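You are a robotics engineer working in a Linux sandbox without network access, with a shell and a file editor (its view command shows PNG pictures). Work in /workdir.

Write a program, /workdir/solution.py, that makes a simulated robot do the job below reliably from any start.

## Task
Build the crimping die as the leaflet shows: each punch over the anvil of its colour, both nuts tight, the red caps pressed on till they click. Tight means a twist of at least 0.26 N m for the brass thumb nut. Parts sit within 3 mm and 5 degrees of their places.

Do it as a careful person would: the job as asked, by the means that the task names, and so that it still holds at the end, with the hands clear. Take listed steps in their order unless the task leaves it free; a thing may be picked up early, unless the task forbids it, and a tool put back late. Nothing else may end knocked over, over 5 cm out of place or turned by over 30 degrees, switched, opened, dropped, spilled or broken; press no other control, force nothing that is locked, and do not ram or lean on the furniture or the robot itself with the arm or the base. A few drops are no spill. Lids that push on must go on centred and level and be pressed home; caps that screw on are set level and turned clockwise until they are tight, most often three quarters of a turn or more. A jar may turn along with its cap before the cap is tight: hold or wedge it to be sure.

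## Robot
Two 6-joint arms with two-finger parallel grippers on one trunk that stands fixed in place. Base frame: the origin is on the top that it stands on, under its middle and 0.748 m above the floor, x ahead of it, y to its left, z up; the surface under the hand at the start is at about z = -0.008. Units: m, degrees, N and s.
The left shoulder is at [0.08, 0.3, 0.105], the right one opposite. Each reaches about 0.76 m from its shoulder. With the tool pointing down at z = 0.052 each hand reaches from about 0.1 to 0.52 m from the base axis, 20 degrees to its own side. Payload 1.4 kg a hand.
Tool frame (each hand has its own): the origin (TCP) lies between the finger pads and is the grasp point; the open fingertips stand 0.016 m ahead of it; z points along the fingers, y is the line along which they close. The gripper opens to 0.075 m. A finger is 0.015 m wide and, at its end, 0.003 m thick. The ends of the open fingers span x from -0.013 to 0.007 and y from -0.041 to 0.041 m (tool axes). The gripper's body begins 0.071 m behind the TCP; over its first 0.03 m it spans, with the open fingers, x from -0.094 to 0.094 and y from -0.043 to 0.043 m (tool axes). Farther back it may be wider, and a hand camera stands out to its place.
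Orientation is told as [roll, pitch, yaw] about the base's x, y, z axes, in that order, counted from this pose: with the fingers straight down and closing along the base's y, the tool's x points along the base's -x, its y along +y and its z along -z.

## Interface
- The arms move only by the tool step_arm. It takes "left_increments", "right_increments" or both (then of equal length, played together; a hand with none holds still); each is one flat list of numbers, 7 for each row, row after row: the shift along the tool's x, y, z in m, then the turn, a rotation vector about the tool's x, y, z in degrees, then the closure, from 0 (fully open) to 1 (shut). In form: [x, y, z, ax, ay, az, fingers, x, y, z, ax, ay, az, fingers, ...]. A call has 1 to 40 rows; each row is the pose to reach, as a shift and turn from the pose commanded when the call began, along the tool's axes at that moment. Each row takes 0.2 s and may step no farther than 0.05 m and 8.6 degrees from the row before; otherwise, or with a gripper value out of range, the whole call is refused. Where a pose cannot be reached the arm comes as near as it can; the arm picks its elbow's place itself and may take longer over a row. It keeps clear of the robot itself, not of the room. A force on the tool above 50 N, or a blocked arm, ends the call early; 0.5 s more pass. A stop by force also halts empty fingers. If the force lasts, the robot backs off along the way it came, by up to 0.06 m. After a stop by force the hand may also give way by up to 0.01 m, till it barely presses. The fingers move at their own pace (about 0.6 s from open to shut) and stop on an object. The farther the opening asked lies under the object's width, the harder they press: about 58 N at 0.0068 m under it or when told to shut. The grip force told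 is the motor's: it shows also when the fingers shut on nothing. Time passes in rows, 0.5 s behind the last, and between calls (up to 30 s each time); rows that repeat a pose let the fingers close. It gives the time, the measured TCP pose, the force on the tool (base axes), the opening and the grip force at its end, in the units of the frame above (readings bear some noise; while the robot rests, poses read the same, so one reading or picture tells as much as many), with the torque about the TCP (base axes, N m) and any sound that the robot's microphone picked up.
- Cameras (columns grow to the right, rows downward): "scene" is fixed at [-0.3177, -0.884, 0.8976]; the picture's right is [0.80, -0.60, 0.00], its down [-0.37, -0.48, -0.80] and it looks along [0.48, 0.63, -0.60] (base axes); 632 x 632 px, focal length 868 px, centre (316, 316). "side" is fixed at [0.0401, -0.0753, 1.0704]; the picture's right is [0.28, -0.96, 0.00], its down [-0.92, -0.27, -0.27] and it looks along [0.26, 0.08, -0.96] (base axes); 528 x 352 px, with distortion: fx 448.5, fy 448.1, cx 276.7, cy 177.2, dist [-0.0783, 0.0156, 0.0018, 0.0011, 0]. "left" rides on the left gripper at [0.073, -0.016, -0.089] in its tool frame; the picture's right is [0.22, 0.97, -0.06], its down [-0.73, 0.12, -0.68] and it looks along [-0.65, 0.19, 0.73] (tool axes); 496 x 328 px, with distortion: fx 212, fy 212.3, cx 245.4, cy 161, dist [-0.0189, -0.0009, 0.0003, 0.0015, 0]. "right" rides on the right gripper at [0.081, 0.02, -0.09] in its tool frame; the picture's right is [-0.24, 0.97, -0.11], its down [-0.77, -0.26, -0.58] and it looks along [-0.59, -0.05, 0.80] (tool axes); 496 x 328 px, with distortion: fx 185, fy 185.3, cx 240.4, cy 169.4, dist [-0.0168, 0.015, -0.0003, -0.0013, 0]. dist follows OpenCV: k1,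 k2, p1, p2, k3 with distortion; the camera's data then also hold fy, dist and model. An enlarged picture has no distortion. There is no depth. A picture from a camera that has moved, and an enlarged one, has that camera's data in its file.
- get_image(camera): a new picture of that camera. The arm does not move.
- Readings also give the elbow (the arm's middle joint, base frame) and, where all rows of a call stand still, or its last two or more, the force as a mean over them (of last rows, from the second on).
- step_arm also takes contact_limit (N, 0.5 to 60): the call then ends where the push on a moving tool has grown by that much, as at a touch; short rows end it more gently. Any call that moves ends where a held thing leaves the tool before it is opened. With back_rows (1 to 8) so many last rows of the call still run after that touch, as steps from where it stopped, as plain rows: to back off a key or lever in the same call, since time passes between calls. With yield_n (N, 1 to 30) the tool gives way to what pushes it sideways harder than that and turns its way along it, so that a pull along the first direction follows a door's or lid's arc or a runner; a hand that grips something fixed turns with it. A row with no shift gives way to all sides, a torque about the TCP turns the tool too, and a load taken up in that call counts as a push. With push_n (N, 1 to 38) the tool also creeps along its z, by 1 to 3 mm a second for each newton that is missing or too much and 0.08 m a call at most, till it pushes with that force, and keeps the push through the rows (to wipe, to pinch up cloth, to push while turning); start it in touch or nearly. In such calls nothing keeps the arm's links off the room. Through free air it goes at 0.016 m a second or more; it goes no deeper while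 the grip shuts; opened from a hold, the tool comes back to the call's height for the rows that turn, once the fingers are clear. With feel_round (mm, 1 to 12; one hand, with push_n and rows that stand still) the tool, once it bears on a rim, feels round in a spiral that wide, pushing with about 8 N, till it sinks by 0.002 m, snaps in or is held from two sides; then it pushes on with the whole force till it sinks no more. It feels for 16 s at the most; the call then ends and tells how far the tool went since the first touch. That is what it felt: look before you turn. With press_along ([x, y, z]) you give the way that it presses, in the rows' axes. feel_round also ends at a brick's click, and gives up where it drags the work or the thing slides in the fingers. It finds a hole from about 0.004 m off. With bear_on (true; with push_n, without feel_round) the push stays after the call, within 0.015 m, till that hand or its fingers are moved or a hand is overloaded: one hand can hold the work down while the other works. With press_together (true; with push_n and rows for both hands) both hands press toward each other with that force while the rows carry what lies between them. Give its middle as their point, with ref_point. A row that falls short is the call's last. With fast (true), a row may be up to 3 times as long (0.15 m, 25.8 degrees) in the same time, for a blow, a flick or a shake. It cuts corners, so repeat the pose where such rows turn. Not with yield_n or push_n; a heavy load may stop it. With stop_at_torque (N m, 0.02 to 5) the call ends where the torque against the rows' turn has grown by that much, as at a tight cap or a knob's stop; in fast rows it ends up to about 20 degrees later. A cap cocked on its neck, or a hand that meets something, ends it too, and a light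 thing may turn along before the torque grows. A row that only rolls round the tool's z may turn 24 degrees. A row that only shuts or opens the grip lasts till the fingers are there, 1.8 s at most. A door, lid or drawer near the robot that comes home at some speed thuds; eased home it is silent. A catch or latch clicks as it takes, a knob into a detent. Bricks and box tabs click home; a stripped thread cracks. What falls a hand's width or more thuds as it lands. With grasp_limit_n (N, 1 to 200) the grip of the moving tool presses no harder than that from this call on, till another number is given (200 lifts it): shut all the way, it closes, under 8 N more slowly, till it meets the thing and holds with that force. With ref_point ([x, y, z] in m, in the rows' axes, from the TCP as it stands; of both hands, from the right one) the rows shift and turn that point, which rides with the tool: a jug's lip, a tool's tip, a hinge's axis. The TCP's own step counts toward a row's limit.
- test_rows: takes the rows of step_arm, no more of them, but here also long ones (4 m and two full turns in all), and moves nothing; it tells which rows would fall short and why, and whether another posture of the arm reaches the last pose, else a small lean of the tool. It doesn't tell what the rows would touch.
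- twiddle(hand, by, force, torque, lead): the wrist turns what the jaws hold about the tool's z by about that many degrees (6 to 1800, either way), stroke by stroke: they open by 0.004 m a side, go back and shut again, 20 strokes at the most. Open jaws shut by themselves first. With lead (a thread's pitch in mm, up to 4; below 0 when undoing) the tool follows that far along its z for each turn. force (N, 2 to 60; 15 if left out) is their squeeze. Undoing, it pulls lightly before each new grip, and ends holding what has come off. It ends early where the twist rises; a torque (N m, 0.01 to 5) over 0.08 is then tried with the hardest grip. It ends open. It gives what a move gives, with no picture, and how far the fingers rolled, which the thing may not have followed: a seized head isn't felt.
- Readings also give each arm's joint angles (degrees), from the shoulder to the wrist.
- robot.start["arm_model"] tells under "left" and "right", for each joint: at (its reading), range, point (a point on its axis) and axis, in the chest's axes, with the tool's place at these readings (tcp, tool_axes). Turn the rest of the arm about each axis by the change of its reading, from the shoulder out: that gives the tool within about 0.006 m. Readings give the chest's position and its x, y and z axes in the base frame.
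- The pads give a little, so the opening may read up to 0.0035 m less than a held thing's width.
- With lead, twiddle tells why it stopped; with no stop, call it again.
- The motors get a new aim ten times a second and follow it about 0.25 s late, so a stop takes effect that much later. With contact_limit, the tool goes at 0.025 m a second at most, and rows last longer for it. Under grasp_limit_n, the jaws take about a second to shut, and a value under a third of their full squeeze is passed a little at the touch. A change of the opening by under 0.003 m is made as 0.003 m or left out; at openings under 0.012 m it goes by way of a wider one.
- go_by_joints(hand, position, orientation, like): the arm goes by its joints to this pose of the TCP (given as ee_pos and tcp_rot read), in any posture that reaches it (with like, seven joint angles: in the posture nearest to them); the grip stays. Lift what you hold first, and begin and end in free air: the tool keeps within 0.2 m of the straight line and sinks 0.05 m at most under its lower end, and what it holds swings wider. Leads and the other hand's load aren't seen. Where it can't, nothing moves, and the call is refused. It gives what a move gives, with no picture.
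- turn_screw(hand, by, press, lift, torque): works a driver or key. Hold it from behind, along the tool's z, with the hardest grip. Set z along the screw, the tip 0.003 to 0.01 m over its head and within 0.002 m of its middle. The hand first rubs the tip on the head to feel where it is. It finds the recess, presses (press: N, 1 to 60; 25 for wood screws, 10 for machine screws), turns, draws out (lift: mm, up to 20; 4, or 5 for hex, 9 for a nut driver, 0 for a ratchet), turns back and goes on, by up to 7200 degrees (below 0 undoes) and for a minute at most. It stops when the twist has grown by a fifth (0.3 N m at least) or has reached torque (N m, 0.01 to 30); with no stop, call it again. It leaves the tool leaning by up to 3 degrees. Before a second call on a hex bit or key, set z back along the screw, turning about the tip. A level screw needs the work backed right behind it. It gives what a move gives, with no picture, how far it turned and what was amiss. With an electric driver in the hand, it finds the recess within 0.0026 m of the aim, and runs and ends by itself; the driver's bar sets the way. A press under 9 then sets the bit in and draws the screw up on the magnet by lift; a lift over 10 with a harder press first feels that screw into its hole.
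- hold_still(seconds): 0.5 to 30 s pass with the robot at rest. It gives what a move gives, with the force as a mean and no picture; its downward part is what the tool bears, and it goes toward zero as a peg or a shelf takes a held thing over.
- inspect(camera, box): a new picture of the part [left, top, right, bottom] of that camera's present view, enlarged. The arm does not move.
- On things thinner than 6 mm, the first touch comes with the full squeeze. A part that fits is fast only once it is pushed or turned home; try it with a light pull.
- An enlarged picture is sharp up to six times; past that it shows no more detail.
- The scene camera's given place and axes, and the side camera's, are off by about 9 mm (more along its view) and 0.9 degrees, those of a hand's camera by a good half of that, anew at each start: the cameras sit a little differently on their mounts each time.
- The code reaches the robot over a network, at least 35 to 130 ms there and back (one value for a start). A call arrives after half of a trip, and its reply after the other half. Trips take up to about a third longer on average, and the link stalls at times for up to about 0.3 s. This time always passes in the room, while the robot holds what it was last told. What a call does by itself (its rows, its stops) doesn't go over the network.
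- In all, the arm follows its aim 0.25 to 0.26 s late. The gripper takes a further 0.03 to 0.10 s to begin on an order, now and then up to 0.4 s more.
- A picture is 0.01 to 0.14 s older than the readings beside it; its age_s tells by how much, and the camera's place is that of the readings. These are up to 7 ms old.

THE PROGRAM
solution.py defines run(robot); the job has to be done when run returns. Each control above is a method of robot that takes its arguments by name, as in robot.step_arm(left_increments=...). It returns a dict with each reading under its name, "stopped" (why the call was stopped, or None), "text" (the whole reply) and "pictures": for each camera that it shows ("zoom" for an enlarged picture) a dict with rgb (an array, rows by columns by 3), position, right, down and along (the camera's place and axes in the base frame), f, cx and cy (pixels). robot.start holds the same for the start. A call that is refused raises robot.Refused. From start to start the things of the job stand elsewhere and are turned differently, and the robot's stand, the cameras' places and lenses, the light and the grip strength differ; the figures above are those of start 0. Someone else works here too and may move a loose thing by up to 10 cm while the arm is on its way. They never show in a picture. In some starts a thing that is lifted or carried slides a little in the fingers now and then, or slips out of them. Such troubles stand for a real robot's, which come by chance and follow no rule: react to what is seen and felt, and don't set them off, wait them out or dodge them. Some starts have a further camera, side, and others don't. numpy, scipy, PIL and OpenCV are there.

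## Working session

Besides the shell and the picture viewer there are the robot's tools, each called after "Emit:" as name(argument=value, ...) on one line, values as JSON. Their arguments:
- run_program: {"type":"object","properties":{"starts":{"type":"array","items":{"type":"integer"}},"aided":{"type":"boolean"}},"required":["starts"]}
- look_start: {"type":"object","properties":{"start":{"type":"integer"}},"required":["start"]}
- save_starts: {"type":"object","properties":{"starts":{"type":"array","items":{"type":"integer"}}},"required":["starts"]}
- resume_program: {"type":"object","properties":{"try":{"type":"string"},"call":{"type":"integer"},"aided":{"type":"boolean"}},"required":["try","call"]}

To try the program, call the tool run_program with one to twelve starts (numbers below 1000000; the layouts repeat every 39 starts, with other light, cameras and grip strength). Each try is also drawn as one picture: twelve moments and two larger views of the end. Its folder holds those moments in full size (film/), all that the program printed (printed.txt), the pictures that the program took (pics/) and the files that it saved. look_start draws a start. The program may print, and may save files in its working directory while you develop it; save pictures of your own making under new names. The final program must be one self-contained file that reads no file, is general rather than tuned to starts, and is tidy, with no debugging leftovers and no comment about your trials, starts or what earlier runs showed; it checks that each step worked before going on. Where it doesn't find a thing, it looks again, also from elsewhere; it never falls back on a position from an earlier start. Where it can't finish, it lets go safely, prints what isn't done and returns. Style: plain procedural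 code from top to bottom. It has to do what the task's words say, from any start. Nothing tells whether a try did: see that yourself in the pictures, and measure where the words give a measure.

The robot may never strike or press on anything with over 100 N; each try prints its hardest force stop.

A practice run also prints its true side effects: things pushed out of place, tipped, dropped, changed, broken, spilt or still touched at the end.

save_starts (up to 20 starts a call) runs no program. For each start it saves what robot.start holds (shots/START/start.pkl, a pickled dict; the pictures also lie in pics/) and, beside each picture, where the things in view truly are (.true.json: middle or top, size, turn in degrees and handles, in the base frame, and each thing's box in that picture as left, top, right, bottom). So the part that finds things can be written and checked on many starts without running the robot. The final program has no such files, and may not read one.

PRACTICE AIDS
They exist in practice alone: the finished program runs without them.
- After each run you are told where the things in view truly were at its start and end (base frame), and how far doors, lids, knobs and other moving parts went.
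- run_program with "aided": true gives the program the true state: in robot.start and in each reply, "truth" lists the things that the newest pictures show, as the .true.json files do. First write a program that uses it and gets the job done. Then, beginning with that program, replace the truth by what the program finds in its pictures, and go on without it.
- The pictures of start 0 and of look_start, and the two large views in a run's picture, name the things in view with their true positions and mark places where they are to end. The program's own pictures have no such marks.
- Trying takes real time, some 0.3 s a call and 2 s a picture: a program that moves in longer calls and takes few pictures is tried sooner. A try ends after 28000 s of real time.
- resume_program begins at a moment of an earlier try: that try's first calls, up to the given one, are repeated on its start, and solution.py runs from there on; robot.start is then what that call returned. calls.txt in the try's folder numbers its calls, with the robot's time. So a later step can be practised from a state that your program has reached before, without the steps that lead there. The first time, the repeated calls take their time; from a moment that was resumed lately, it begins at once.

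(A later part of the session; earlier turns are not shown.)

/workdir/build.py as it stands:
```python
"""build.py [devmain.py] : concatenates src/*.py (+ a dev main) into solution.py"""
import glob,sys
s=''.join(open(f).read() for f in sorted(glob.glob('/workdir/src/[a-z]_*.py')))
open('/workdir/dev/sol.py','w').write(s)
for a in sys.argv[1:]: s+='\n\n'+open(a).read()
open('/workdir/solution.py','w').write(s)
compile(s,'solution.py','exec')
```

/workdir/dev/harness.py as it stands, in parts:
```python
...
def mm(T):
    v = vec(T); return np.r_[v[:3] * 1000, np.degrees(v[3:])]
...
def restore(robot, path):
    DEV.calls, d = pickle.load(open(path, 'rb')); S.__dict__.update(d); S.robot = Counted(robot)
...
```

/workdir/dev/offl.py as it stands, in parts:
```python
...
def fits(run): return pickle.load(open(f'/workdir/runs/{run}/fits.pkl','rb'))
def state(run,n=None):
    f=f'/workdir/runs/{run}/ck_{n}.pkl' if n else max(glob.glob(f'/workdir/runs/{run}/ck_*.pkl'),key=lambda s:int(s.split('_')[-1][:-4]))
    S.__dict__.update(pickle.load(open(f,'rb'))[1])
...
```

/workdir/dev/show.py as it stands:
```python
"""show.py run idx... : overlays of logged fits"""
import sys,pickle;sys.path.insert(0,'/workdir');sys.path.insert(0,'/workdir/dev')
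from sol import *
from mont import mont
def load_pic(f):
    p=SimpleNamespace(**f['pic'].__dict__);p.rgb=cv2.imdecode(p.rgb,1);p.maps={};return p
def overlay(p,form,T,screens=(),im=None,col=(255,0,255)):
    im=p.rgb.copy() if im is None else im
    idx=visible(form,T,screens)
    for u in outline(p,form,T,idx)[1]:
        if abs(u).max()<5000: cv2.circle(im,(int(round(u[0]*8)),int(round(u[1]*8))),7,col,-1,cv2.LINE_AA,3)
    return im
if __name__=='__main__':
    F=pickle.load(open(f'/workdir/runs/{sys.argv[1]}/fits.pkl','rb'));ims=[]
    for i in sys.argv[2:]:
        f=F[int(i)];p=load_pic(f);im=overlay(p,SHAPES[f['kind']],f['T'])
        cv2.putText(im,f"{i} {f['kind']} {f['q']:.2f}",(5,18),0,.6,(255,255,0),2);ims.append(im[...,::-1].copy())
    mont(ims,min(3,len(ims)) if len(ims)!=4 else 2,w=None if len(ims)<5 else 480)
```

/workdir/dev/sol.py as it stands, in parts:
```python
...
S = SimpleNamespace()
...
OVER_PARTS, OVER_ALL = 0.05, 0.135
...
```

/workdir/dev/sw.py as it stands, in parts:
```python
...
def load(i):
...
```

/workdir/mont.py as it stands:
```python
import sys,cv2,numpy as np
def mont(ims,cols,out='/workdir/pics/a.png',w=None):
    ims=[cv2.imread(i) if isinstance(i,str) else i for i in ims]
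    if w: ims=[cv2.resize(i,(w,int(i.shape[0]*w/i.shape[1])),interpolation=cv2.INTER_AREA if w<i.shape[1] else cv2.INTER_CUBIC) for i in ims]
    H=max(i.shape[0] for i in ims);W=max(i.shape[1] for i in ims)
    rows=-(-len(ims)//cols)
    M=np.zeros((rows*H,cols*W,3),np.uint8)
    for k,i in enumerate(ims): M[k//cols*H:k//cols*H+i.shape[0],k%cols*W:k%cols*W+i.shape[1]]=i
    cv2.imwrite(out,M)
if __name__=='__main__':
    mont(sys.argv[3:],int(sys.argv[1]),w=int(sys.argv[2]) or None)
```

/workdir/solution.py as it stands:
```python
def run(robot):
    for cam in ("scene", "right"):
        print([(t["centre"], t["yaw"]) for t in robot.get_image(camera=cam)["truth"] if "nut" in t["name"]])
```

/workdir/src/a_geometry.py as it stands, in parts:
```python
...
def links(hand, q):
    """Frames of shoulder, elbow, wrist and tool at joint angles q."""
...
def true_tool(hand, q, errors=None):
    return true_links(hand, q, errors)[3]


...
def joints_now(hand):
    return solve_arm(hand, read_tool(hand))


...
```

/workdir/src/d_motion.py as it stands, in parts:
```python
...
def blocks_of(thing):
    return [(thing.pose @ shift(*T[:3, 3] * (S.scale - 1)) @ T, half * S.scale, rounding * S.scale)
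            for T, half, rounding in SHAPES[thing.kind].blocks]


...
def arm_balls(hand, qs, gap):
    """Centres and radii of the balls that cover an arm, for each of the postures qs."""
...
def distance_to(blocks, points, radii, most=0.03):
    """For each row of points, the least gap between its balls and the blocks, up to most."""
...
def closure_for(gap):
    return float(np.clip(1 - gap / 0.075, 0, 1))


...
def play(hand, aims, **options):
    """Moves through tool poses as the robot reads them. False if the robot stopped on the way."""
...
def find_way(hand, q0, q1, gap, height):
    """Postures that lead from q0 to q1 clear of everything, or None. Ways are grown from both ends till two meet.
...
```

```bash
cd /workdir; cat dev/harness.py | head -120; grep -n "" runs/041_start23/calls.txt | sed -n '680,745p' | cut -c1-150
```

```text
import pickle, time, os
np.set_printoptions(suppress=True, precision=2, linewidth=170)
DEV = SimpleNamespace(calls=0, fits=[], truth=None, depth=0, job=None, quiet=0, n=0)
class Counted:
    def __init__(self, robot): self.robot = robot; self.start = robot.start; self.Refused = robot.Refused
    def __getattr__(self, name):
        f = getattr(self.robot, name)
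        def call(**k):
            try: r = f(**k)
            except self.Refused as e:
                log('REFUSED', name, e); raise
            DEV.calls += 1
            if r.get('truth'): DEV.truth = r['truth']
            extra = [l for l in r['text'].split('\n') if not l.startswith(('left_', 'right_', 'chest', 'time_s', 'left joints', 'right joints', 'every row'))] if name not in ('inspect', 'get_image') else []
            if extra: log('  TEXT', name, ' | '.join(extra)[:400])
            return r
        return call
def log(*a):
    with open('log.txt', 'a') as f: print(DEV.calls, *a, file=f)
def mm(T):
    v = vec(T); return np.r_[v[:3] * 1000, np.degrees(v[3:])]
def checkpoint(name):
    pickle.dump((DEV.calls, {k: v for k, v in S.__dict__.items() if k != 'robot' and not k.startswith('dbg')}), open(f'ck_{DEV.calls}.pkl', 'wb')); log('CHECKPOINT', name)
def restore(robot, path):
    DEV.calls, d = pickle.load(open(path, 'rb')); S.__dict__.update(d); S.robot = Counted(robot)
def packed(pic, ext='.png'):
    p = SimpleNamespace(**pic.__dict__); p.maps = {}; p.rgb = cv2.imencode(ext, pic.rgb)[1]; return p
def _wrap_fit(f):
    def g(pic, thing, doubt, prior):
        before = pose_of(thing); fit = f(pic, thing, doubt, prior)
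        if DEV.quiet: return fit
        held = any(t is thing for t in S.held.values())
        log(f'  fit#{len(DEV.fits)} {thing.kind}{" held" * held} q {fit.quality:.2f} shown {fit.shown:.2f}', mm(inv(before) @ fit.pose))
        DEV.fits.append(dict(pic=packed(pic), kind=thing.kind, T=fit.T, held=held, eye=eye(pic), lens=lens(pic.hand), before=before, scale=S.scale, q=fit.quality,
                             truth=DEV.truth, call=DEV.calls, others=[(t.kind, pose_of(t)) for t in S.things if t is not thing]))
        return fit
    return g
fit_thing = _wrap_fit(fit_thing)
def around(name, before=None, after=None):
    if name not in globals(): return
    f = globals()[name]
    def g(*a, **k):
        if before: before(*a)
        r = f(*a, **k)
        if after: after(r, *a)
        return r
    globals()[name] = g
for _n in 'travel follow take insert hover enter seated slide_home press_on start_nut tighten run_down draw_tight set_down calibrate sight_die measure_seat measure_held admitted plan_stopover park plan_righting find_way looks_bare'.split():
    around(_n, after=lambda r, *a, n=_n: (r is None or r is False or r is np.False_) and log('  FAILED', n))
def at(hand):
    if S.held[hand] and DEV.job: log('   at', mm(inv(seat_of(DEV.job)) @ pose_of(S.held[hand]))[:3], 'lag %.1f' % (1000 * (tool_now(hand) - tool_aimed(hand))[2, 3]), S.reading[hand + '_ft_force'], opening(hand))
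def thing_text(t): return '%s(%d,%d,%d%s)' % (t.kind, *middle_of(t)[:2] * 1000, np.degrees(yaw_of(t.pose @ inv(t.rest))), '' if upright(t) else ' tilt %d' % np.degrees(tilt_of(t.rest)))
def _ft0(pictures): DEV.quiet += 1; DEV.n = len(S.things); S.dbg = []; DEV.pre = pickle.dumps({k: v for k, v in S.__dict__.items() if k != 'robot'})
def _ft1(r, pictures):
    DEV.quiet -= 1; log('FOUND', [thing_text(t) + ' %.2f' % max([s for s, u in S.dbg if u is t], default=0) for t in S.things[DEV.n:]], 'missing', missing())
    pickle.dump(dict(S=pickle.loads(DEV.pre), pics=[packed(p) for p in pictures]), open(f'wide_{DEV.calls}.pkl', 'wb'))
around('find_things', _ft0, _ft1)
around('fit_plate', lambda *a: setattr(DEV, 'quiet', DEV.quiet + 1), lambda r, *a: (setattr(DEV, 'quiet', DEV.quiet - 1), log('  plate q %.2f' % r.quality, mm(inv(S.shoe.pose @ shift(z=0.072 * S.scale)) @ r.pose))))
around('judge', lambda *a: setattr(DEV, 'quiet', DEV.quiet + 1), lambda *a: setattr(DEV, 'quiet', DEV.quiet - 1))
around('through', after=lambda r, hand, *a: at(hand))
for _n in ('slide_home', 'start_nut', 'push'): around(_n, after=lambda r, hand, *a: at(hand))
around('take', lambda p: log('JOB', thing_text(p.thing), p.hand, 'cost %.1f width %.1f lean %.0f' % (p.cost, p.grip.width * 1000, 180 - np.degrees(tilt_of(p.start @ p.grip.reach))), np.degrees(joints_for(p.hand, p.start @ p.grip.reach)).round()),
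       lambda r, p: log('  width', opening(p.hand), S.reading[p.hand + '_finger_force']))
def _sp(job): DEV.job = job; checkpoint('before ' + job.kind)
around('set_part', _sp)
around('search', lambda t: log('SEARCH', thing_text(t)))
around('search_die', lambda *a: log('SEARCH die'), lambda *a: log('  die', thing_text(S.shoe)))
around('set_down', lambda *a: log('SETDOWN'))
around('twist', after=lambda r, hand: log('   twist %.2f %.2f' % (r, S.reading[hand + '_ft_torque'][2]), opening(hand)))
around('draw_tight', lambda h, s, w: log('DRAW', h, len(s), 'lean %.0f' % (180 - np.degrees(tilt_of(s[0])))))
around('sight_mark', after=lambda r, hand, rolls: log('  views', hand, [round(float(f.quality), 2) for f in r]))
around('calibrate_on', after=lambda r, mark, *a: log('CAL', mark.kind, r and len(r), r and mm(mark.pose), round(S.scale, 3), S.sightings and np.round(adjust()).astype(int)))
def dump_fits(): pickle.dump(DEV.fits, open('fits.pkl', 'wb'))
_run = run
def run(robot):
    t0 = time.time()
    try: _run(Counted(robot))
    finally: dump_fits(); log('END', S.done, round(time.time() - t0), round(time.process_time()), round(S.reading['time_s']))
680:680 779.5 s step_arm
681:681 780.7 s step_arm
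682:682 781.9 s step_arm
683:683 783.0 s step_arm
684:684 788.7 s step_arm
685:685 788.8 s inspect
686:686 790.4 s step_arm
687:687 790.4 s inspect
688:688 791.4 s step_arm
689:689 792.6 s step_arm
690:690 793.3 s step_arm
691:691 794.3 s step_arm
692:692 795.5 s step_arm
693:693 795.5 s inspect
694:694 797.3 s step_arm
695:695 802.0 s step_arm
696:696 802.0 s inspect
697:697 802.1 s inspect
698:698 803.1 s step_arm
699:699 803.2 s inspect
700:700 803.3 s inspect
701:701 803.5 s inspect
702:702 804.7 s step_arm
703:703 806.3 s step_arm
704:704 807.7 s step_arm
705:705 809.4 s step_arm
706:706 811.2 s step_arm
707:707 813.0 s step_arm
708:708 814.8 s step_arm
709:709 816.5 s step_arm
710:710 818.3 s step_arm
711:711 820.0 s step_arm
712:712 821.8 s step_arm
713:713 823.6 s step_arm
714:714 825.4 s step_arm
715:715 827.1 s step_arm
716:716 828.9 s step_arm
717:717 830.6 s step_arm
718:718 832.4 s step_arm
719:719 834.2 s step_arm
720:720 835.0 s step_arm
721:721 836.1 s step_arm
722:722 837.1 s step_arm
723:723 837.2 s inspect
724:724 837.3 s inspect
725:725 838.3 s step_arm
726:726 838.4 s inspect
727:727 838.4 s inspect
728:728 838.7 s inspect
729:729 839.9 s step_arm
730:730 841.3 s step_arm
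731:731 842.6 s step_arm
732:732 847.4 s step_arm
733:733 848.4 s step_arm
734:734 849.6 s step_arm
735:735 850.5 s step_arm
736:736 850.6 s inspect
737:737 855.5 s step_arm
738:738 858.8 s step_arm
739:739 858.9 s inspect
740:740 859.0 s inspect
741:741 859.2 s inspect
742:742 860.3 s step_arm
743:743 861.4 s step_arm
744:744 862.4 s step_arm
745:745 863.6 s step_arm
```

Emit:
resume_program(try="041_start23", call=741, aided=true)

```text
start 23: the program ran to its end; ended at 859 s after 2 calls; force stops 0; side effects: the hand isn't clear of die nut0; die nut1 was turned back after it was tightened; picture: runs/044_start23/film.png
truly, at the start (base frame, m): die shoe middle [0.328, -0.111, 0.046], turned 103.0 degrees; black anvil middle [0.361, 0.183, 0.014], turned 164.0 degrees; black punch middle [0.167, -0.351, 0.018], turned 86.0 degrees; gold anvil middle [0.172, 0.13, 0.014], turned 49.0 degrees; gold punch middle [0.422, 0.019, 0.018], turned -95.0 degrees; white terminal guide middle [0.317, -0.309, 0.007], turned -28.0 degrees; stop collar middle [0.238, -0.138, 0.007], turned -46.0 degrees; green die spring middle [0.063, 0.126, 0.015], turned 24.0 degrees; stop collar middle [0.388, -0.563, 0.007], turned 168.0 degrees; green die spring middle [0.216, 0.031, 0.015], turned -33.0 degrees; blue punch plate middle [0.421, -0.123, 0.018], turned -74.0 degrees; clamp bridge middle [0.298, 0.015, 0.012], turned 26.0 degrees; brass thumb nut middle [0.337, -0.4, 0.007], turned -69.0 degrees; red pillar cap middle [0.522, -0.437, 0.005], turned 104.0 degrees; brass thumb nut middle [0.162, 0.032, 0.007], turned 107.0 degrees; red pillar cap middle [0.302, 0.107, 0.005], turned -21.0 degrees
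truly, at the end (base frame, m): die shoe middle [0.328, -0.112, 0.046], turned 103.0 degrees; black anvil middle [0.331, -0.125, 0.025], turned 103.0 degrees; gold anvil middle [0.325, -0.098, 0.025], turned 103.0 degrees; white terminal guide middle [0.359, -0.104, 0.026], turned 103.0 degrees; green die spring middle [0.314, -0.048, 0.051], turned 153.0 degrees; stop collar middle [0.314, -0.049, 0.026], turned -129.0 degrees; blue punch plate middle [0.328, -0.111, 0.087], turned -77.0 degrees; clamp bridge middle [0.329, -0.111, 0.095], turned 102.0 degrees; brass thumb nut middle [0.32, -0.078, 0.113], turned -121.0 degrees; red pillar cap middle [0.522, -0.437, 0.005], turned 104.0 degrees; brass thumb nut middle [0.336, -0.145, 0.108], turned 90.0 degrees; red pillar cap middle [0.302, 0.107, 0.005], turned -21.0 degrees; leaflet middle [0.629, -0.153, 0.14], turned -84.0 degrees; wooden punch block middle [0.458, -0.367, 0.017], turned -128.0 degrees
[([0.32, -0.078, 0.113], -121.0), ([0.336, -0.145, 0.108], 90.0)]
[([0.32, -0.078, 0.113], -121.0), ([0.336, -0.145, 0.108], 90.0)]
```

```bash
cd /workdir; awk '$1>=655 && $1<=745' runs/041_start23/log.txt | cut -c1-170
```

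```text
660    twist 0.02 0.06 0.0221
666   TEXT step_arm stopped in row 6 (right hand): the torque grew by the amount asked; the commanded pose is now the measured one
667   FAILED follow
667 DRAW right 32 lean 0
671    twist -0.03 0.06 0.0343
673    twist 0.25 0.27 0.0221
674    twist 0.35 0.30 0.0221
675    twist 0.46 0.37 0.0221
676    twist 0.44 0.36 0.0221
677    twist 0.45 0.38 0.0221
678    twist 0.46 0.44 0.0221
679    twist 0.57 0.57 0.0221
680    twist 0.62 0.48 0.0221
683 CHECKPOINT before nut
683 JOB nut(338,-402,37) right cost 1.9 width 22.8 lean 0 [-20.  19. 108.  53.  -1.  -4.]
685   fit#112 nut q 0.74 shown 1.00 [ 0.6  -0.12  0.44  0.07  0.18 -0.29]
687   fit#113 nut q 0.63 shown 1.00 [ 0.37 -0.34  1.1   0.09  0.25  0.26]
693   fit#114 nut held q 0.73 shown 0.68 [ 0.11  0.4  -0.18  0.01  0.04  0.04]
694   width 0.0221 52.6
696   fit#115 shoe q 1.00 shown 0.14 [-0.96 -0.05  0.06 -0.01  0.03 -0.21]
697   fit#116 nut held q 0.67 shown 0.68 [ 0.12  0.09 -0.1  -0.09  0.04  0.07]
698    at [-0.47 -1.88 19.02] lag -0.6 [5.0, 4.5, 1.7] 0.0221
699   fit#117 nut held q 0.65 shown 0.68 [ 0.09 -0.19  0.16 -0.25  0.05  0.06]
700   fit#118 shoe q 1.00 shown 0.14 [-0.36 -0.3   0.14 -0.02  0.02  0.  ]
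700   plate q 0.98 [-0.43  0.28 -0.03  1.72  0.08 -0.45]
701   fit#119 plate q 0.89 shown 0.07 [-0.06 -0.07 -0.03  0.27  0.01 -0.02]
702    at [ 0.7   2.83 10.12] lag -2.1 [-0.5, 0.0, -0.1] 0.0221
703    at [ 0.87  0.29 11.5 ] lag -1.8 [1.0, 2.2, 0.1] 0.0221
704    at [0.33 1.13 6.01] lag 1.1 [1.5, 3.0, 1.8] 0.0221
705    at [1.6 1.  6. ] lag 1.1 [5.0, 5.4, 2.9] 0.0218
706    at [ 1.84 -1.55  7.58] lag 2.7 [0.6, 2.1, 4.7] 0.0218
707    at [ 0.04 -0.86  7.51] lag 2.6 [-0.7, 0.1, 2.8] 0.0221
708    at [0.53 0.24 6.5 ] lag 1.6 [0.5, 3.3, 2.7] 0.0221
709    at [0.64 0.18 6.51] lag 1.6 [1.3, 2.6, 1.9] 0.0221
710    at [-0.37 -0.87  7.72] lag 2.8 [0.6, 1.1, 2.3] 0.0221
711    at [-0.99 -0.33  7.91] lag 3.0 [2.6, 2.7, 3.2] 0.0221
712    at [-1.29  0.51  7.93] lag 3.0 [3.9, 4.2, 4.5] 0.0221
713    at [-0.86 -0.85  7.82] lag 2.9 [3.0, 1.6, 2.5] 0.0221
714    at [-1.51  1.25  7.93] lag 3.0 [3.1, 2.6, 5.4] 0.0221
715    at [-0.72 -0.68  7.51] lag 2.6 [1.8, 2.0, 3.2] 0.0221
716    at [0.94 0.31 6.1 ] lag 1.2 [-2.5, -2.6, -0.3] 0.0221
717    at [0.13 0.7  5.99] lag 1.1 [1.5, 2.7, 1.8] 0.0221
718    at [ 1.42 -0.83  7.78] lag 2.9 [3.0, 4.1, 4.9] 0.0221
719    at [1.44 0.61 6.18] lag 1.3 [2.0, 2.3, 3.6] 0.0221
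719   FAILED enter
720    at [1.9  1.25 6.08] lag -0.1 [-1.6, -1.3, -1.3] 0.0221
723   fit#120 shoe q 1.00 shown 0.14 [-0.12  0.15 -0.19  0.    0.02  0.1 ]
724   fit#121 nut held q 0.70 shown 0.68 [ 0.13 -0.9  -0.6  -0.89  0.16  0.07]
725    at [ 1.74 -0.41 17.62] lag -2.0 [0.9, -0.1, 0.4] 0.0221
726   fit#122 nut held q 0.70 shown 0.68 [ 0.15 -0.07 -0.08 -0.76  0.09  0.08]
727   fit#123 shoe q 0.99 shown 0.13 [ 0.47  0.19  0.04  0.01 -0.01 -0.01]
727   plate q 0.98 [-0.17  0.07  0.41  1.77  0.05 -0.03]
728   fit#124 plate q 0.84 shown 0.09 [ 0.   -0.02 -0.16  0.19 -0.1   0.02]
729    at [-1.24  0.38 10.82] lag -2.8 [0.6, 1.6, -0.5] 0.0218
730    at [-1.02 -0.32 11.41] lag -2.8 [-0.6, 0.3, 1.2] 0.0218
731    at [0.72 0.79 5.48] lag -0.3 [4.0, 5.1, 1.8] 0.0218
733    at [0.93 1.16 4.87] lag -0.9 [2.0, 3.4, 0.9] 0.0218
736   fit#125 nut q 0.68 shown 1.00 [ 0.98  1.23  0.53  1.16 -0.29  0.03]
739   fit#126 shoe q 0.82 shown 0.22 [ 1.08  0.39 -0.07  0.05 -0.04  0.09]
740   fit#127 shoe q 0.86 shown 0.24 [-0.09 -0.09 -0.03  0.01  0.02  0.05]
740   plate q 0.92 [ 0.32 -0.28 -1.18 -2.51 -0.04 -0.3 ]
741   fit#128 plate q 0.75 shown 0.03 [ 0.02  0.06  0.05 -0.03  0.    0.01]
```

Emit:
resume_program(try="041_start23", call=701, aided=true)

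```text
start 23: the program ran to its end; ended at 804 s after 2 calls; force stops 0; side effects: die nut0 is still touched; picture: runs/045_start23/film.png
truly, at the start (base frame, m): die shoe middle [0.328, -0.111, 0.046], turned 103.0 degrees; black anvil middle [0.361, 0.183, 0.014], turned 164.0 degrees; black punch middle [0.167, -0.351, 0.018], turned 86.0 degrees; gold anvil middle [0.172, 0.13, 0.014], turned 49.0 degrees; gold punch middle [0.422, 0.019, 0.018], turned -95.0 degrees; white terminal guide middle [0.317, -0.309, 0.007], turned -28.0 degrees; stop collar middle [0.238, -0.138, 0.007], turned -46.0 degrees; green die spring middle [0.063, 0.126, 0.015], turned 24.0 degrees; stop collar middle [0.388, -0.563, 0.007], turned 168.0 degrees; green die spring middle [0.216, 0.031, 0.015], turned -33.0 degrees; blue punch plate middle [0.421, -0.123, 0.018], turned -74.0 degrees; clamp bridge middle [0.298, 0.015, 0.012], turned 26.0 degrees; brass thumb nut middle [0.337, -0.4, 0.007], turned -69.0 degrees; red pillar cap middle [0.522, -0.437, 0.005], turned 104.0 degrees; brass thumb nut middle [0.162, 0.032, 0.007], turned 107.0 degrees; red pillar cap middle [0.302, 0.107, 0.005], turned -21.0 degrees
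truly, at the end (base frame, m): die shoe middle [0.328, -0.112, 0.046], turned 103.0 degrees; black anvil middle [0.331, -0.125, 0.025], turned 103.0 degrees; gold anvil middle [0.325, -0.098, 0.025], turned 104.0 degrees; white terminal guide middle [0.359, -0.104, 0.026], turned 103.0 degrees; stop collar middle [0.343, -0.174, 0.026], turned -56.0 degrees; green die spring middle [0.314, -0.049, 0.051], turned 148.0 degrees; stop collar middle [0.313, -0.049, 0.026], turned -129.0 degrees; blue punch plate middle [0.328, -0.112, 0.087], turned -77.0 degrees; clamp bridge middle [0.328, -0.112, 0.095], turned 103.0 degrees; brass thumb nut middle [0.32, -0.079, 0.126], turned 42.0 degrees; red pillar cap middle [0.522, -0.437, 0.005], turned 104.0 degrees; brass thumb nut middle [0.336, -0.145, 0.108], turned 56.0 degrees; red pillar cap middle [0.302, 0.107, 0.005], turned -21.0 degrees; leaflet middle [0.629, -0.153, 0.14], turned -84.0 degrees; wooden punch block middle [0.458, -0.367, 0.017], turned -128.0 degrees
[([0.32, -0.079, 0.126], 42.0), ([0.336, -0.145, 0.108], 56.0)]
[([0.32, -0.079, 0.126], 42.0), ([0.336, -0.145, 0.108], 56.0)]
```

Emit:
resume_program(try="041_start23", call=731, aided=true)

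```text
start 23: the program ran to its end; ended at 843 s after 2 calls; force stops 0; side effects: die nut0 is still touched; picture: runs/046_start23/film.png
truly, at the start (base frame, m): die shoe middle [0.328, -0.111, 0.046], turned 103.0 degrees; black anvil middle [0.361, 0.183, 0.014], turned 164.0 degrees; black punch middle [0.167, -0.351, 0.018], turned 86.0 degrees; gold anvil middle [0.172, 0.13, 0.014], turned 49.0 degrees; gold punch middle [0.422, 0.019, 0.018], turned -95.0 degrees; white terminal guide middle [0.317, -0.309, 0.007], turned -28.0 degrees; stop collar middle [0.238, -0.138, 0.007], turned -46.0 degrees; green die spring middle [0.063, 0.126, 0.015], turned 24.0 degrees; stop collar middle [0.388, -0.563, 0.007], turned 168.0 degrees; green die spring middle [0.216, 0.031, 0.015], turned -33.0 degrees; blue punch plate middle [0.421, -0.123, 0.018], turned -74.0 degrees; clamp bridge middle [0.298, 0.015, 0.012], turned 26.0 degrees; brass thumb nut middle [0.337, -0.4, 0.007], turned -69.0 degrees; red pillar cap middle [0.522, -0.437, 0.005], turned 104.0 degrees; brass thumb nut middle [0.162, 0.032, 0.007], turned 107.0 degrees; red pillar cap middle [0.302, 0.107, 0.005], turned -21.0 degrees
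truly, at the end (base frame, m): die shoe middle [0.328, -0.112, 0.046], turned 103.0 degrees; black anvil middle [0.331, -0.125, 0.025], turned 103.0 degrees; gold anvil middle [0.325, -0.098, 0.025], turned 103.0 degrees; white terminal guide middle [0.359, -0.104, 0.026], turned 103.0 degrees; stop collar middle [0.343, -0.174, 0.026], turned -56.0 degrees; green die spring middle [0.314, -0.049, 0.051], turned 149.0 degrees; stop collar middle [0.314, -0.049, 0.026], turned -129.0 degrees; blue punch plate middle [0.328, -0.112, 0.087], turned -77.0 degrees; clamp bridge middle [0.328, -0.112, 0.095], turned 103.0 degrees; brass thumb nut middle [0.321, -0.078, 0.114], turned 44.0 degrees; red pillar cap middle [0.522, -0.437, 0.005], turned 104.0 degrees; brass thumb nut middle [0.336, -0.145, 0.108], turned 56.0 degrees; red pillar cap middle [0.302, 0.107, 0.005], turned -21.0 degrees; leaflet middle [0.629, -0.153, 0.14], turned -84.0 degrees; wooden punch block middle [0.458, -0.367, 0.017], turned -128.0 degrees
[([0.321, -0.078, 0.114], 44.0), ([0.336, -0.145, 0.108], 56.0)]
[([0.321, -0.078, 0.114], 44.0), ([0.336, -0.145, 0.108], 56.0)]
```

Emit:
resume_program(try="041_start23", call=733, aided=true)

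```text
start 23: the program ran to its end; ended at 849 s after 2 calls; force stops 0; side effects: die nut0 is still touched; picture: runs/047_start23/film.png
truly, at the start (base frame, m): die shoe middle [0.328, -0.111, 0.046], turned 103.0 degrees; black anvil middle [0.361, 0.183, 0.014], turned 164.0 degrees; black punch middle [0.167, -0.351, 0.018], turned 86.0 degrees; gold anvil middle [0.172, 0.13, 0.014], turned 49.0 degrees; gold punch middle [0.422, 0.019, 0.018], turned -95.0 degrees; white terminal guide middle [0.317, -0.309, 0.007], turned -28.0 degrees; stop collar middle [0.238, -0.138, 0.007], turned -46.0 degrees; green die spring middle [0.063, 0.126, 0.015], turned 24.0 degrees; stop collar middle [0.388, -0.563, 0.007], turned 168.0 degrees; green die spring middle [0.216, 0.031, 0.015], turned -33.0 degrees; blue punch plate middle [0.421, -0.123, 0.018], turned -74.0 degrees; clamp bridge middle [0.298, 0.015, 0.012], turned 26.0 degrees; brass thumb nut middle [0.337, -0.4, 0.007], turned -69.0 degrees; red pillar cap middle [0.522, -0.437, 0.005], turned 104.0 degrees; brass thumb nut middle [0.162, 0.032, 0.007], turned 107.0 degrees; red pillar cap middle [0.302, 0.107, 0.005], turned -21.0 degrees
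truly, at the end (base frame, m): die shoe middle [0.328, -0.112, 0.046], turned 103.0 degrees; black anvil middle [0.331, -0.125, 0.025], turned 103.0 degrees; gold anvil middle [0.325, -0.098, 0.025], turned 103.0 degrees; white terminal guide middle [0.359, -0.104, 0.026], turned 103.0 degrees; stop collar middle [0.343, -0.174, 0.026], turned -56.0 degrees; green die spring middle [0.314, -0.049, 0.051], turned 149.0 degrees; stop collar middle [0.314, -0.049, 0.026], turned -129.0 degrees; green die spring middle [0.344, -0.175, 0.051], turned -74.0 degrees; blue punch plate middle [0.328, -0.111, 0.087], turned -77.0 degrees; clamp bridge middle [0.328, -0.112, 0.095], turned 103.0 degrees; brass thumb nut middle [0.321, -0.078, 0.113], turned -121.0 degrees; red pillar cap middle [0.522, -0.437, 0.005], turned 104.0 degrees; brass thumb nut middle [0.336, -0.145, 0.108], turned 56.0 degrees; red pillar cap middle [0.302, 0.107, 0.005], turned -21.0 degrees; leaflet middle [0.629, -0.153, 0.14], turned -84.0 degrees; wooden punch block middle [0.458, -0.367, 0.017], turned -128.0 degrees
[([0.321, -0.078, 0.113], -121.0), ([0.336, -0.145, 0.108], 56.0)]
[([0.321, -0.078, 0.113], -121.0), ([0.336, -0.145, 0.108], 56.0)]
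```

Emit:
resume_program(try="041_start23", call=737, aided=true)

```text
start 23: the program ran to its end; ended at 856 s after 2 calls; force stops 0; side effects: none; picture: runs/048_start23/film.png
truly, at the start (base frame, m): die shoe middle [0.328, -0.111, 0.046], turned 103.0 degrees; black anvil middle [0.361, 0.183, 0.014], turned 164.0 degrees; black punch middle [0.167, -0.351, 0.018], turned 86.0 degrees; gold anvil middle [0.172, 0.13, 0.014], turned 49.0 degrees; gold punch middle [0.422, 0.019, 0.018], turned -95.0 degrees; white terminal guide middle [0.317, -0.309, 0.007], turned -28.0 degrees; stop collar middle [0.238, -0.138, 0.007], turned -46.0 degrees; green die spring middle [0.063, 0.126, 0.015], turned 24.0 degrees; stop collar middle [0.388, -0.563, 0.007], turned 168.0 degrees; green die spring middle [0.216, 0.031, 0.015], turned -33.0 degrees; blue punch plate middle [0.421, -0.123, 0.018], turned -74.0 degrees; clamp bridge middle [0.298, 0.015, 0.012], turned 26.0 degrees; brass thumb nut middle [0.337, -0.4, 0.007], turned -69.0 degrees; red pillar cap middle [0.522, -0.437, 0.005], turned 104.0 degrees; brass thumb nut middle [0.162, 0.032, 0.007], turned 107.0 degrees; red pillar cap middle [0.302, 0.107, 0.005], turned -21.0 degrees
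truly, at the end (base frame, m): die shoe middle [0.328, -0.112, 0.046], turned 103.0 degrees; black anvil middle [0.331, -0.125, 0.025], turned 103.0 degrees; black punch middle [0.331, -0.125, 0.073], turned -77.0 degrees; gold anvil middle [0.325, -0.098, 0.025], turned 103.0 degrees; gold punch middle [0.325, -0.099, 0.073], turned -77.0 degrees; white terminal guide middle [0.359, -0.104, 0.026], turned 103.0 degrees; stop collar middle [0.343, -0.174, 0.026], turned -56.0 degrees; green die spring middle [0.314, -0.049, 0.051], turned 149.0 degrees; stop collar middle [0.314, -0.049, 0.026], turned -129.0 degrees; green die spring middle [0.344, -0.175, 0.051], turned -74.0 degrees; blue punch plate middle [0.328, -0.111, 0.087], turned -77.0 degrees; clamp bridge middle [0.328, -0.112, 0.095], turned 103.0 degrees; brass thumb nut middle [0.321, -0.078, 0.113], turned -121.0 degrees; red pillar cap middle [0.522, -0.437, 0.005], turned 104.0 degrees; brass thumb nut middle [0.336, -0.145, 0.108], turned 56.0 degrees; red pillar cap middle [0.302, 0.107, 0.005], turned -21.0 degrees
[([0.321, -0.078, 0.113], -121.0), ([0.336, -0.145, 0.108], 56.0)]
[([0.321, -0.078, 0.113], -121.0), ([0.336, -0.145, 0.108], 56.0)]
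```

```bash
cd /workdir; ls runs/041_start23 runs/041_start23/film | head -60; cat runs/041_start23/printed.txt
```

```text
runs/041_start23:
calls.txt
ck_242.pkl
ck_266.pkl
ck_292.pkl
ck_317.pkl
ck_347.pkl
ck_403.pkl
ck_434.pkl
ck_465.pkl
ck_492.pkl
ck_522.pkl
ck_550.pkl
ck_577.pkl
ck_683.pkl
ck_812.pkl
ck_847.pkl
film
film.png
fits.pkl
log.txt
pics
printed.txt
solution.py
wide_242.pkl
wide_372.pkl

runs/041_start23/film:
00_0s.png
01_36s.png
02_76s.png
03_122s.png
04_173s.png
05_271s.png
06_379s.png
07_522s.png
08_723s.png
09_856s.png
10_1005s.png
11_1123s.png
The die is built.
```

```bash
cd /workdir; cat dev/offl.py | head -50; cat src/a_geometry.py | sed -n '60,205p'
```

```text
import sys,pickle,glob;sys.path[:0]=['/workdir','/workdir/dev']
from sol import *
from show import load_pic,overlay
from mont import mont
np.set_printoptions(suppress=True,precision=2,linewidth=170)
def mm(T):
    v = vec(T); return np.r_[v[:3] * 1000, np.degrees(v[3:])]
def fits(run): return pickle.load(open(f'/workdir/runs/{run}/fits.pkl','rb'))
def state(run,n=None):
    f=f'/workdir/runs/{run}/ck_{n}.pkl' if n else max(glob.glob(f'/workdir/runs/{run}/ck_*.pkl'),key=lambda s:int(s.split('_')[-1][:-4]))
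    S.__dict__.update(pickle.load(open(f,'rb'))[1])
def screens(f):
    sc=[(fingers(round(f['pic'].gap*2000)/2),inv(f['lens']),0.0008)]
    c=apply(f['T'],SHAPES[f['kind']].middle)
    for k,P in f['others']:
        T=inv(f['eye'])@P@scaled(f['scale']);a=apply(T,SHAPES[k].middle)
        if norm(unit(a)-unit(c))<SHAPES[k].radius/norm(a)+SHAPES[f['kind']].radius/norm(c): sc.append((SHAPES[k],T,0.0006))
    return sc
def resid_pic(f,k=2,gain=15):
    p=load_pic(f);form=SHAPES[f['kind']];idx=visible(form,f['T'],screens(f));P,u,n,l=outline(p,form,f['T'],idx);o,w=edge_offsets(p,u,n,2.5)
    im=cv2.resize(p.rgb,None,fx=k,fy=k,interpolation=cv2.INTER_CUBIC)[...,::-1].copy()
    for a,b,c,d in zip(u,n,o,w):
        if inside(p,a): A=(a+.5)*k-.5;cv2.line(im,tuple(A.round().astype(int).tolist()),tuple((A+b*c*gain).round().astype(int).tolist()),(255,0,255) if d>.5 else (0,255,255),1)
    return im


def yaw_of(T):
    return np.arctan2(T[1, 0] - T[0, 1], T[0, 0] + T[1, 1])


def tilt_of(T):
    return np.arctan2(norm(T[:2, 2]), T[2, 2])


def apply(T, p):
    return p @ np.swapaxes(T[..., :3, :3], -1, -2) + (T[:3, 3] if T.ndim == 2 else T[..., None, :3, 3])


def lever(T):
    """Turns a small shift and turn of the frame T, along its own axes, into those of its parent."""
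    R, p = T[:3, :3], T[:3, 3]
    return np.block([[R, np.cross(p, R.T).T], [0 * R, R]])


def unit(v):
    return v / (norm(v, axis=-1, keepdims=True) + 1e-12)


# ---------------------------------------------------------------- the arms

SIDE = {"left": 1, "right": -1}
OTHER = {"left": "right", "right": "left"}
UPPER_ARM, FOREARM, WRIST, CRANK = 0.264, 0.25224, 0.074, np.radians(103.76)
DOWN = np.diag([-1.0, 1, -1, 1])
TOOL = DOWN @ shift(0.044, 0, 0.1663)
JOINT_LOW = np.radians([-148, -88, 34, -88, -88, -118])
JOINT_HIGH = np.radians([148, 118, 175, 88, 88, 118])
STIFFNESS = np.array([80, 80, 80, 10, 10, 10.0])
SAG = np.radians([0, 1.15, 1.25, 5.0, 6.7, 0])
# How far an arm's foot (6), its joint zeros (5) and its camera (6) may be off.
ERROR_SPREAD = np.r_[0.012, 0.006, 0.006, np.radians([0.5, 0.7, 0.7, 0.7, 0.7, 4, 3, 3]),
                     0.004, 0.004, 0.006, np.radians([0.5, 0.5, 0.5])]


def foot(hand):
    return shift(0.06, 0.3 * SIDE[hand], 0.1051)


def nearer_hand(point):
    return "left" if point[1] > 0 else "right"


def links(hand, q):
    """Frames of shoulder, elbow, wrist and tool at joint angles q."""
    a = np.moveaxis(np.asarray(q), -1, 0)
    shoulder = foot(hand) @ turn(2, a[0]) @ shift(0.02)
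    elbow = shoulder @ turn(1, a[1]) @ shift(z=UPPER_ARM)
    wrist = elbow @ turn(1, a[2] - CRANK) @ shift(FOREARM) @ turn(1, a[3] + CRANK - np.pi)
    tool = wrist @ shift(z=-WRIST) @ turn(0, a[4]) @ turn(2, a[5]) @ TOOL
    return shoulder, elbow, wrist, tool


def solve_arm(hand, T):
    """Joint angles for a tool pose as the robot reads it; out of range if it is too far."""
    M = inv(foot(hand)) @ T @ inv(TOOL)
    swing = np.arctan2(M[..., 1, 3], M[..., 0, 3])
    M = turn(2, -swing) @ M
    pitch = np.arctan2(M[..., 0, 2], M[..., 2, 2])
    r = M[..., 0, 3] - 0.02 + WRIST * np.sin(pitch)
    z = M[..., 2, 3] + WRIST * np.cos(pitch)
    c = (UPPER_ARM ** 2 + r * r + z * z - FOREARM ** 2) / (2 * UPPER_ARM * np.hypot(r, z))
    lift = np.arctan2(r, z) - np.arccos(np.clip(c, -1, 1))
    bend = np.arctan2(UPPER_ARM * np.cos(lift) - z, r - UPPER_ARM * np.sin(lift)) + CRANK - lift
    bend = np.where(c > 0.99, -1, bend)
    return np.stack([swing, lift, bend, pitch + np.pi - lift - bend,
                     -np.arcsin(np.clip(M[..., 1, 2], -1, 1)),
                     np.arctan2(M[..., 1, 0], M[..., 1, 1])], -1)


def joint_room(q):
    """Degrees left to the nearest joint limit, or till the wrist nears the arm's own axis."""
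    out = UPPER_ARM * np.sin(q[..., 1]) + FOREARM * np.cos(q[..., 1] + q[..., 2] - CRANK) - 0.04
    return np.degrees(np.minimum(np.minimum(q - JOINT_LOW, JOINT_HIGH - q).min(-1), out / UPPER_ARM))


def sag(q):
    """How far the joints give under the arm's weight, by each one's lever."""
    a = np.moveaxis(q, -1, 0)
    pitch = a[1] + a[2] + a[3] - np.pi
    fore = FOREARM * np.cos(a[1] + a[2] - CRANK)
    return SAG * np.stack([0 * fore, UPPER_ARM * np.sin(a[1]) + fore, fore - WRIST * np.sin(pitch),
                           -(WRIST + 0.04 * np.cos(a[4])) * np.sin(pitch),
                           -0.04 * np.sin(a[4]) * np.cos(pitch), 0 * fore], -1)


def mount(hand, errors):
    return shift(z=0.006) @ foot(hand) @ unvec(errors[:6]) @ inv(foot(hand))


def true_links(hand, q, errors=None):
    errors = S.errors[hand] if errors is None else errors
    return mount(hand, errors) @ np.array(links(hand, q + np.r_[0, errors[6:11]] + sag(q)))


def true_tool(hand, q, errors=None):
    return true_links(hand, q, errors)[3]


def joints_for(hand, T):
    """The joint readings at which the tool truly stands at T."""
    errors = S.errors[hand]
    q = solve_arm(hand, inv(mount(hand, errors)) @ T) - np.r_[0, errors[6:11]]
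    return q - sag(q - sag(q))


def lens(hand, errors=None):
    """The hand camera's pose in its tool's frame."""
    return S.bracket[hand] @ unvec((S.errors[hand] if errors is None else errors)[11:])


def read_tool(hand):
    T = shift(*S.reading[hand + "_ee_pos"])
    T[:3, :3] = Rotation.from_euler("xyz", S.reading[hand + "_tcp_rot"], degrees=True).as_matrix()
    return T @ DOWN


def joints_now(hand):
    return solve_arm(hand, read_tool(hand))


def tool_now(hand):
    return true_tool(hand, joints_now(hand))


def joints_aimed(hand):
    return solve_arm(hand, S.aim[hand])


def tool_aimed(hand):
    return true_tool(hand, joints_aimed(hand))


def opening(hand):
    return S.reading[hand + "_width"]


def jacobian(hand, q):
    """How the tool shifts and turns, in the base's axes, with each joint."""
    T, moved = links(hand, q)[3], links(hand, q + 1e-5 * np.eye(6))[3]
    return np.c_[(moved - T)[:, :3, 3], vec(moved @ inv(T))[:, 3:]].T / 1e-5
```

View /workdir/runs/044_start23/film.png

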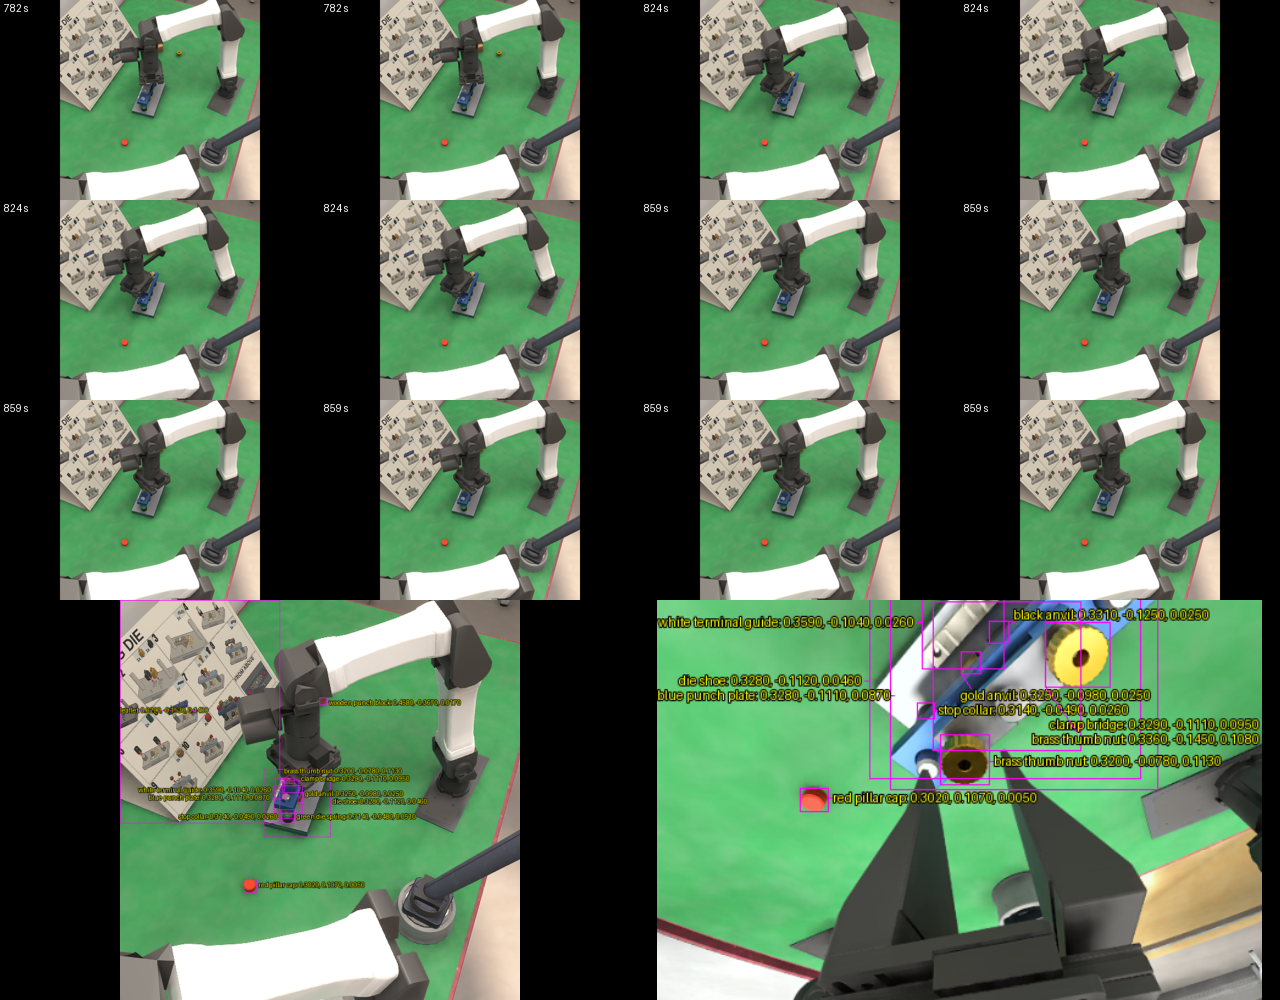

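```bash
cd /workdir; python3 build.py dev/harness.py >/dev/null; cat > dev/p23.py <<'E'
from offl import *
state('041_start23',812)
F=fits('041_start23')
f0=[f for f in F if f['call']==736][0]; f1=[f for f in F if f['call']==739][0]
print([k for k in f0['pic'].__dict__])
q0,q1=f0['pic'].q,f1['pic'].q
print(np.degrees(q0),np.degrees(q1))
hand='right'
nuts=[j.thing for j in S.steps if j.kind=='nut']
print([mm(n.pose)[:3] for n in nuts], S.scale)
for seed in range(3):
  S.random=np.random.default_rng(seed)
  for h in (OVER_ALL,OVER_PARTS):
    way=find_way(hand,q0,q1,0.034,h)
    if way is not None: break
  print(h,len(way))
  P,R=arm_balls(hand,way,0.034)
  d=distance_to(blocks_of(nuts[0]),P,R,0.1)
  if seed==0:
    for q,e in zip(way,d): print(np.degrees(q).round(), (true_tool(hand,q)[:3,3]*1000).round(), round(e*1000))
  print(d.min())
E
cd dev; python3 p23.py
```

```text
['hand', 'q', 'gap', 'rgb', 'f', 'centre', 'size', 'maps']
[  33.59   11.88   87.53   80.44   -0.17 -111.89] [ 46.7   10.17  88.34  80.4    0.5  114.59]
[array([ 336.47, -146.18,  100.28]), array([321.7 , -79.89, 101.06])] 0.9513747322491487
0.135 33
[  34.   13.   81.   86.   -0. -112.] [322. -81. 167.] 62
[  34.   13.   81.   86.   -0. -105.] [316. -80. 167.] 63
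[ 34.  12.  81.  86.  -0. -98.] [309. -81. 166.] 63
[ 35.  12.  82.  86.  -0. -91.] [303. -82. 166.] 63
[ 35.  12.  82.  86.  -0. -84.] [297. -84. 165.] 63
[ 36.  12.  82.  85.  -0. -76.] [291. -86. 165.] 63
[ 36.  12.  82.  85.  -0. -69.] [287. -89. 164.] 62
[ 36.  12.  83.  85.  -0. -62.] [282. -92. 163.] 61
[ 37.  12.  83.  85.  -0. -55.] [279. -96. 163.] 60
[ 37.  12.  83.  85.   0. -48.] [ 276. -100.  162.] 58
[ 38.  12.  83.  84.   0. -41.] [ 274. -103.  162.] 57
[ 38.  12.  83.  84.   0. -34.] [ 273. -107.  161.] 55
[ 38.  12.  84.  84.   0. -27.] [ 272. -111.  160.] 53
[ 39.  12.  84.  84.   0. -20.] [ 272. -115.  160.] 50
[ 39.  12.  84.  84.   0. -13.] [ 273. -119.  159.] 47
[40. 11. 84. 84.  0. -6.] [ 274. -122.  159.] 44
[40. 11. 85. 83.  0.  1.] [ 276. -124.  158.] 41
[41. 11. 85. 83.  0.  8.] [ 279. -127.  157.] 38
[41. 11. 85. 83.  0. 16.] [ 282. -128.  157.] 35
[41. 11. 85. 83.  0. 23.] [ 285. -129.  156.] 32
[42. 11. 86. 83.  0. 30.] [ 289. -130.  155.] 29
[42. 11. 86. 82.  0. 37.] [ 293. -129.  155.] 26
[43. 11. 86. 82.  0. 44.] [ 297. -128.  154.] 24
[43. 11. 86. 82.  0. 51.] [ 301. -126.  153.] 23
[43. 11. 86. 82.  0. 58.] [ 305. -124.  152.] 23
[44. 11. 87. 82.  0. 65.] [ 309. -121.  152.] 25
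[44. 11. 87. 82.  0. 72.] [ 312. -117.  151.] 28
[45. 11. 87. 81.  0. 79.] [ 315. -112.  150.] 31
[45. 10. 87. 81.  0. 86.] [ 318. -107.  150.] 29
[45. 10. 88. 81.  0. 93.] [ 320. -101.  149.] 29
[ 46.  10.  88.  81.   0. 100.] [322. -95. 148.] 30
[ 46.  10.  88.  81.   0. 108.] [323. -89. 148.] 32
[ 47.  10.  88.  80.   0. 115.] [323. -82. 147.] 37
0.022712699947966535
0.135 33
0.022712699947966535
0.135 33
0.022712699947966535
```

```bash
cd /workdir; cat > dev/m_t.py <<'E'
def run(robot):
    restore(robot, '/workdir/runs/041_start23/ck_812.pkl')
    F = pickle.load(open('/workdir/runs/041_start23/fits.pkl','rb'))
    q0, q1 = [[f for f in F if f['call']==c][0]['pic'].q for c in (736, 739)]
    hand = 'right'
    S.reading = robot.start
    way = find_way(hand, q0, q1, 0.034, OVER_ALL)
    k = norm(way - joints_now(hand), axis=1).argmin()
    S.aim[hand] = links(hand, way[k])[3]
    S.closure[hand] = closure_for(0.034)
    def show(tag):
        r = robot.get_image(camera='right')
        print(tag, r['time_s'], r['right_ee_pos'], r['right_ft_force'], [(t["yaw"]) for t in r["truth"] if "nut" in t["name"] or 'bridge' in t['name']], [l for l in S.reading['text'].split('\n') if 'heard' in l])
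    show(k)
    S.reading = robot.hold_still(seconds=8); show('held')
    for i in range(k + 1, len(way), 2):
        play(hand, links(hand, way[i:i+2])[3]); show(i)
E
python3 build.py dev/harness.py dev/m_t.py
```

```text
(no output)
```

Emit:
resume_program(try="041_start23", call=737, aided=true)

```text
start 23: the program crashed; ended at 856 s after 1 calls; force stops 0; side effects: none; picture: runs/049_start23/film.png
truly, at the start (base frame, m): die shoe middle [0.328, -0.111, 0.046], turned 103.0 degrees; black anvil middle [0.361, 0.183, 0.014], turned 164.0 degrees; black punch middle [0.167, -0.351, 0.018], turned 86.0 degrees; gold anvil middle [0.172, 0.13, 0.014], turned 49.0 degrees; gold punch middle [0.422, 0.019, 0.018], turned -95.0 degrees; white terminal guide middle [0.317, -0.309, 0.007], turned -28.0 degrees; stop collar middle [0.238, -0.138, 0.007], turned -46.0 degrees; green die spring middle [0.063, 0.126, 0.015], turned 24.0 degrees; stop collar middle [0.388, -0.563, 0.007], turned 168.0 degrees; green die spring middle [0.216, 0.031, 0.015], turned -33.0 degrees; blue punch plate middle [0.421, -0.123, 0.018], turned -74.0 degrees; clamp bridge middle [0.298, 0.015, 0.012], turned 26.0 degrees; brass thumb nut middle [0.337, -0.4, 0.007], turned -69.0 degrees; red pillar cap middle [0.522, -0.437, 0.005], turned 104.0 degrees; brass thumb nut middle [0.162, 0.032, 0.007], turned 107.0 degrees; red pillar cap middle [0.302, 0.107, 0.005], turned -21.0 degrees
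truly, at the end (base frame, m): die shoe middle [0.328, -0.112, 0.046], turned 103.0 degrees; black anvil middle [0.331, -0.125, 0.025], turned 103.0 degrees; black punch middle [0.331, -0.125, 0.073], turned -77.0 degrees; gold anvil middle [0.325, -0.098, 0.025], turned 103.0 degrees; gold punch middle [0.325, -0.099, 0.073], turned -77.0 degrees; white terminal guide middle [0.359, -0.104, 0.026], turned 103.0 degrees; stop collar middle [0.343, -0.174, 0.026], turned -56.0 degrees; green die spring middle [0.314, -0.049, 0.051], turned 149.0 degrees; stop collar middle [0.314, -0.049, 0.026], turned -129.0 degrees; green die spring middle [0.344, -0.175, 0.051], turned -74.0 degrees; blue punch plate middle [0.328, -0.111, 0.087], turned -77.0 degrees; clamp bridge middle [0.328, -0.112, 0.095], turned 103.0 degrees; brass thumb nut middle [0.321, -0.078, 0.113], turned -121.0 degrees; red pillar cap middle [0.522, -0.437, 0.005], turned 104.0 degrees; brass thumb nut middle [0.336, -0.145, 0.108], turned 56.0 degrees; red pillar cap middle [0.302, 0.107, 0.005], turned -21.0 degrees
Traceback (most recent call last):
  File "solution.py", line 2028, in run
    show(k)
    ~~~~^^^
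  File "solution.py", line 2027, in show
    print(tag, r['time_s'], r['right_ee_pos'], r['right_ft_force'], [(t["yaw"]) for t in r["truth"] if "nut" in t["name"] or 'bridge' in t['name']], [l for l in S.reading['text'].split('\n') if 'heard' in l])
               ~^^^^^^^^^^
KeyError: 'time_s'
```

```bash
cd /workdir; sed -i "s/r\['time_s'\], r\['right_ee_pos'\], r\['right_ft_force'\]/S.reading['time_s'], S.reading['right_ee_pos'], S.reading['right_ft_force']/" dev/m_t.py; python3 build.py dev/harness.py dev/m_t.py
```

```text
(no output)
```

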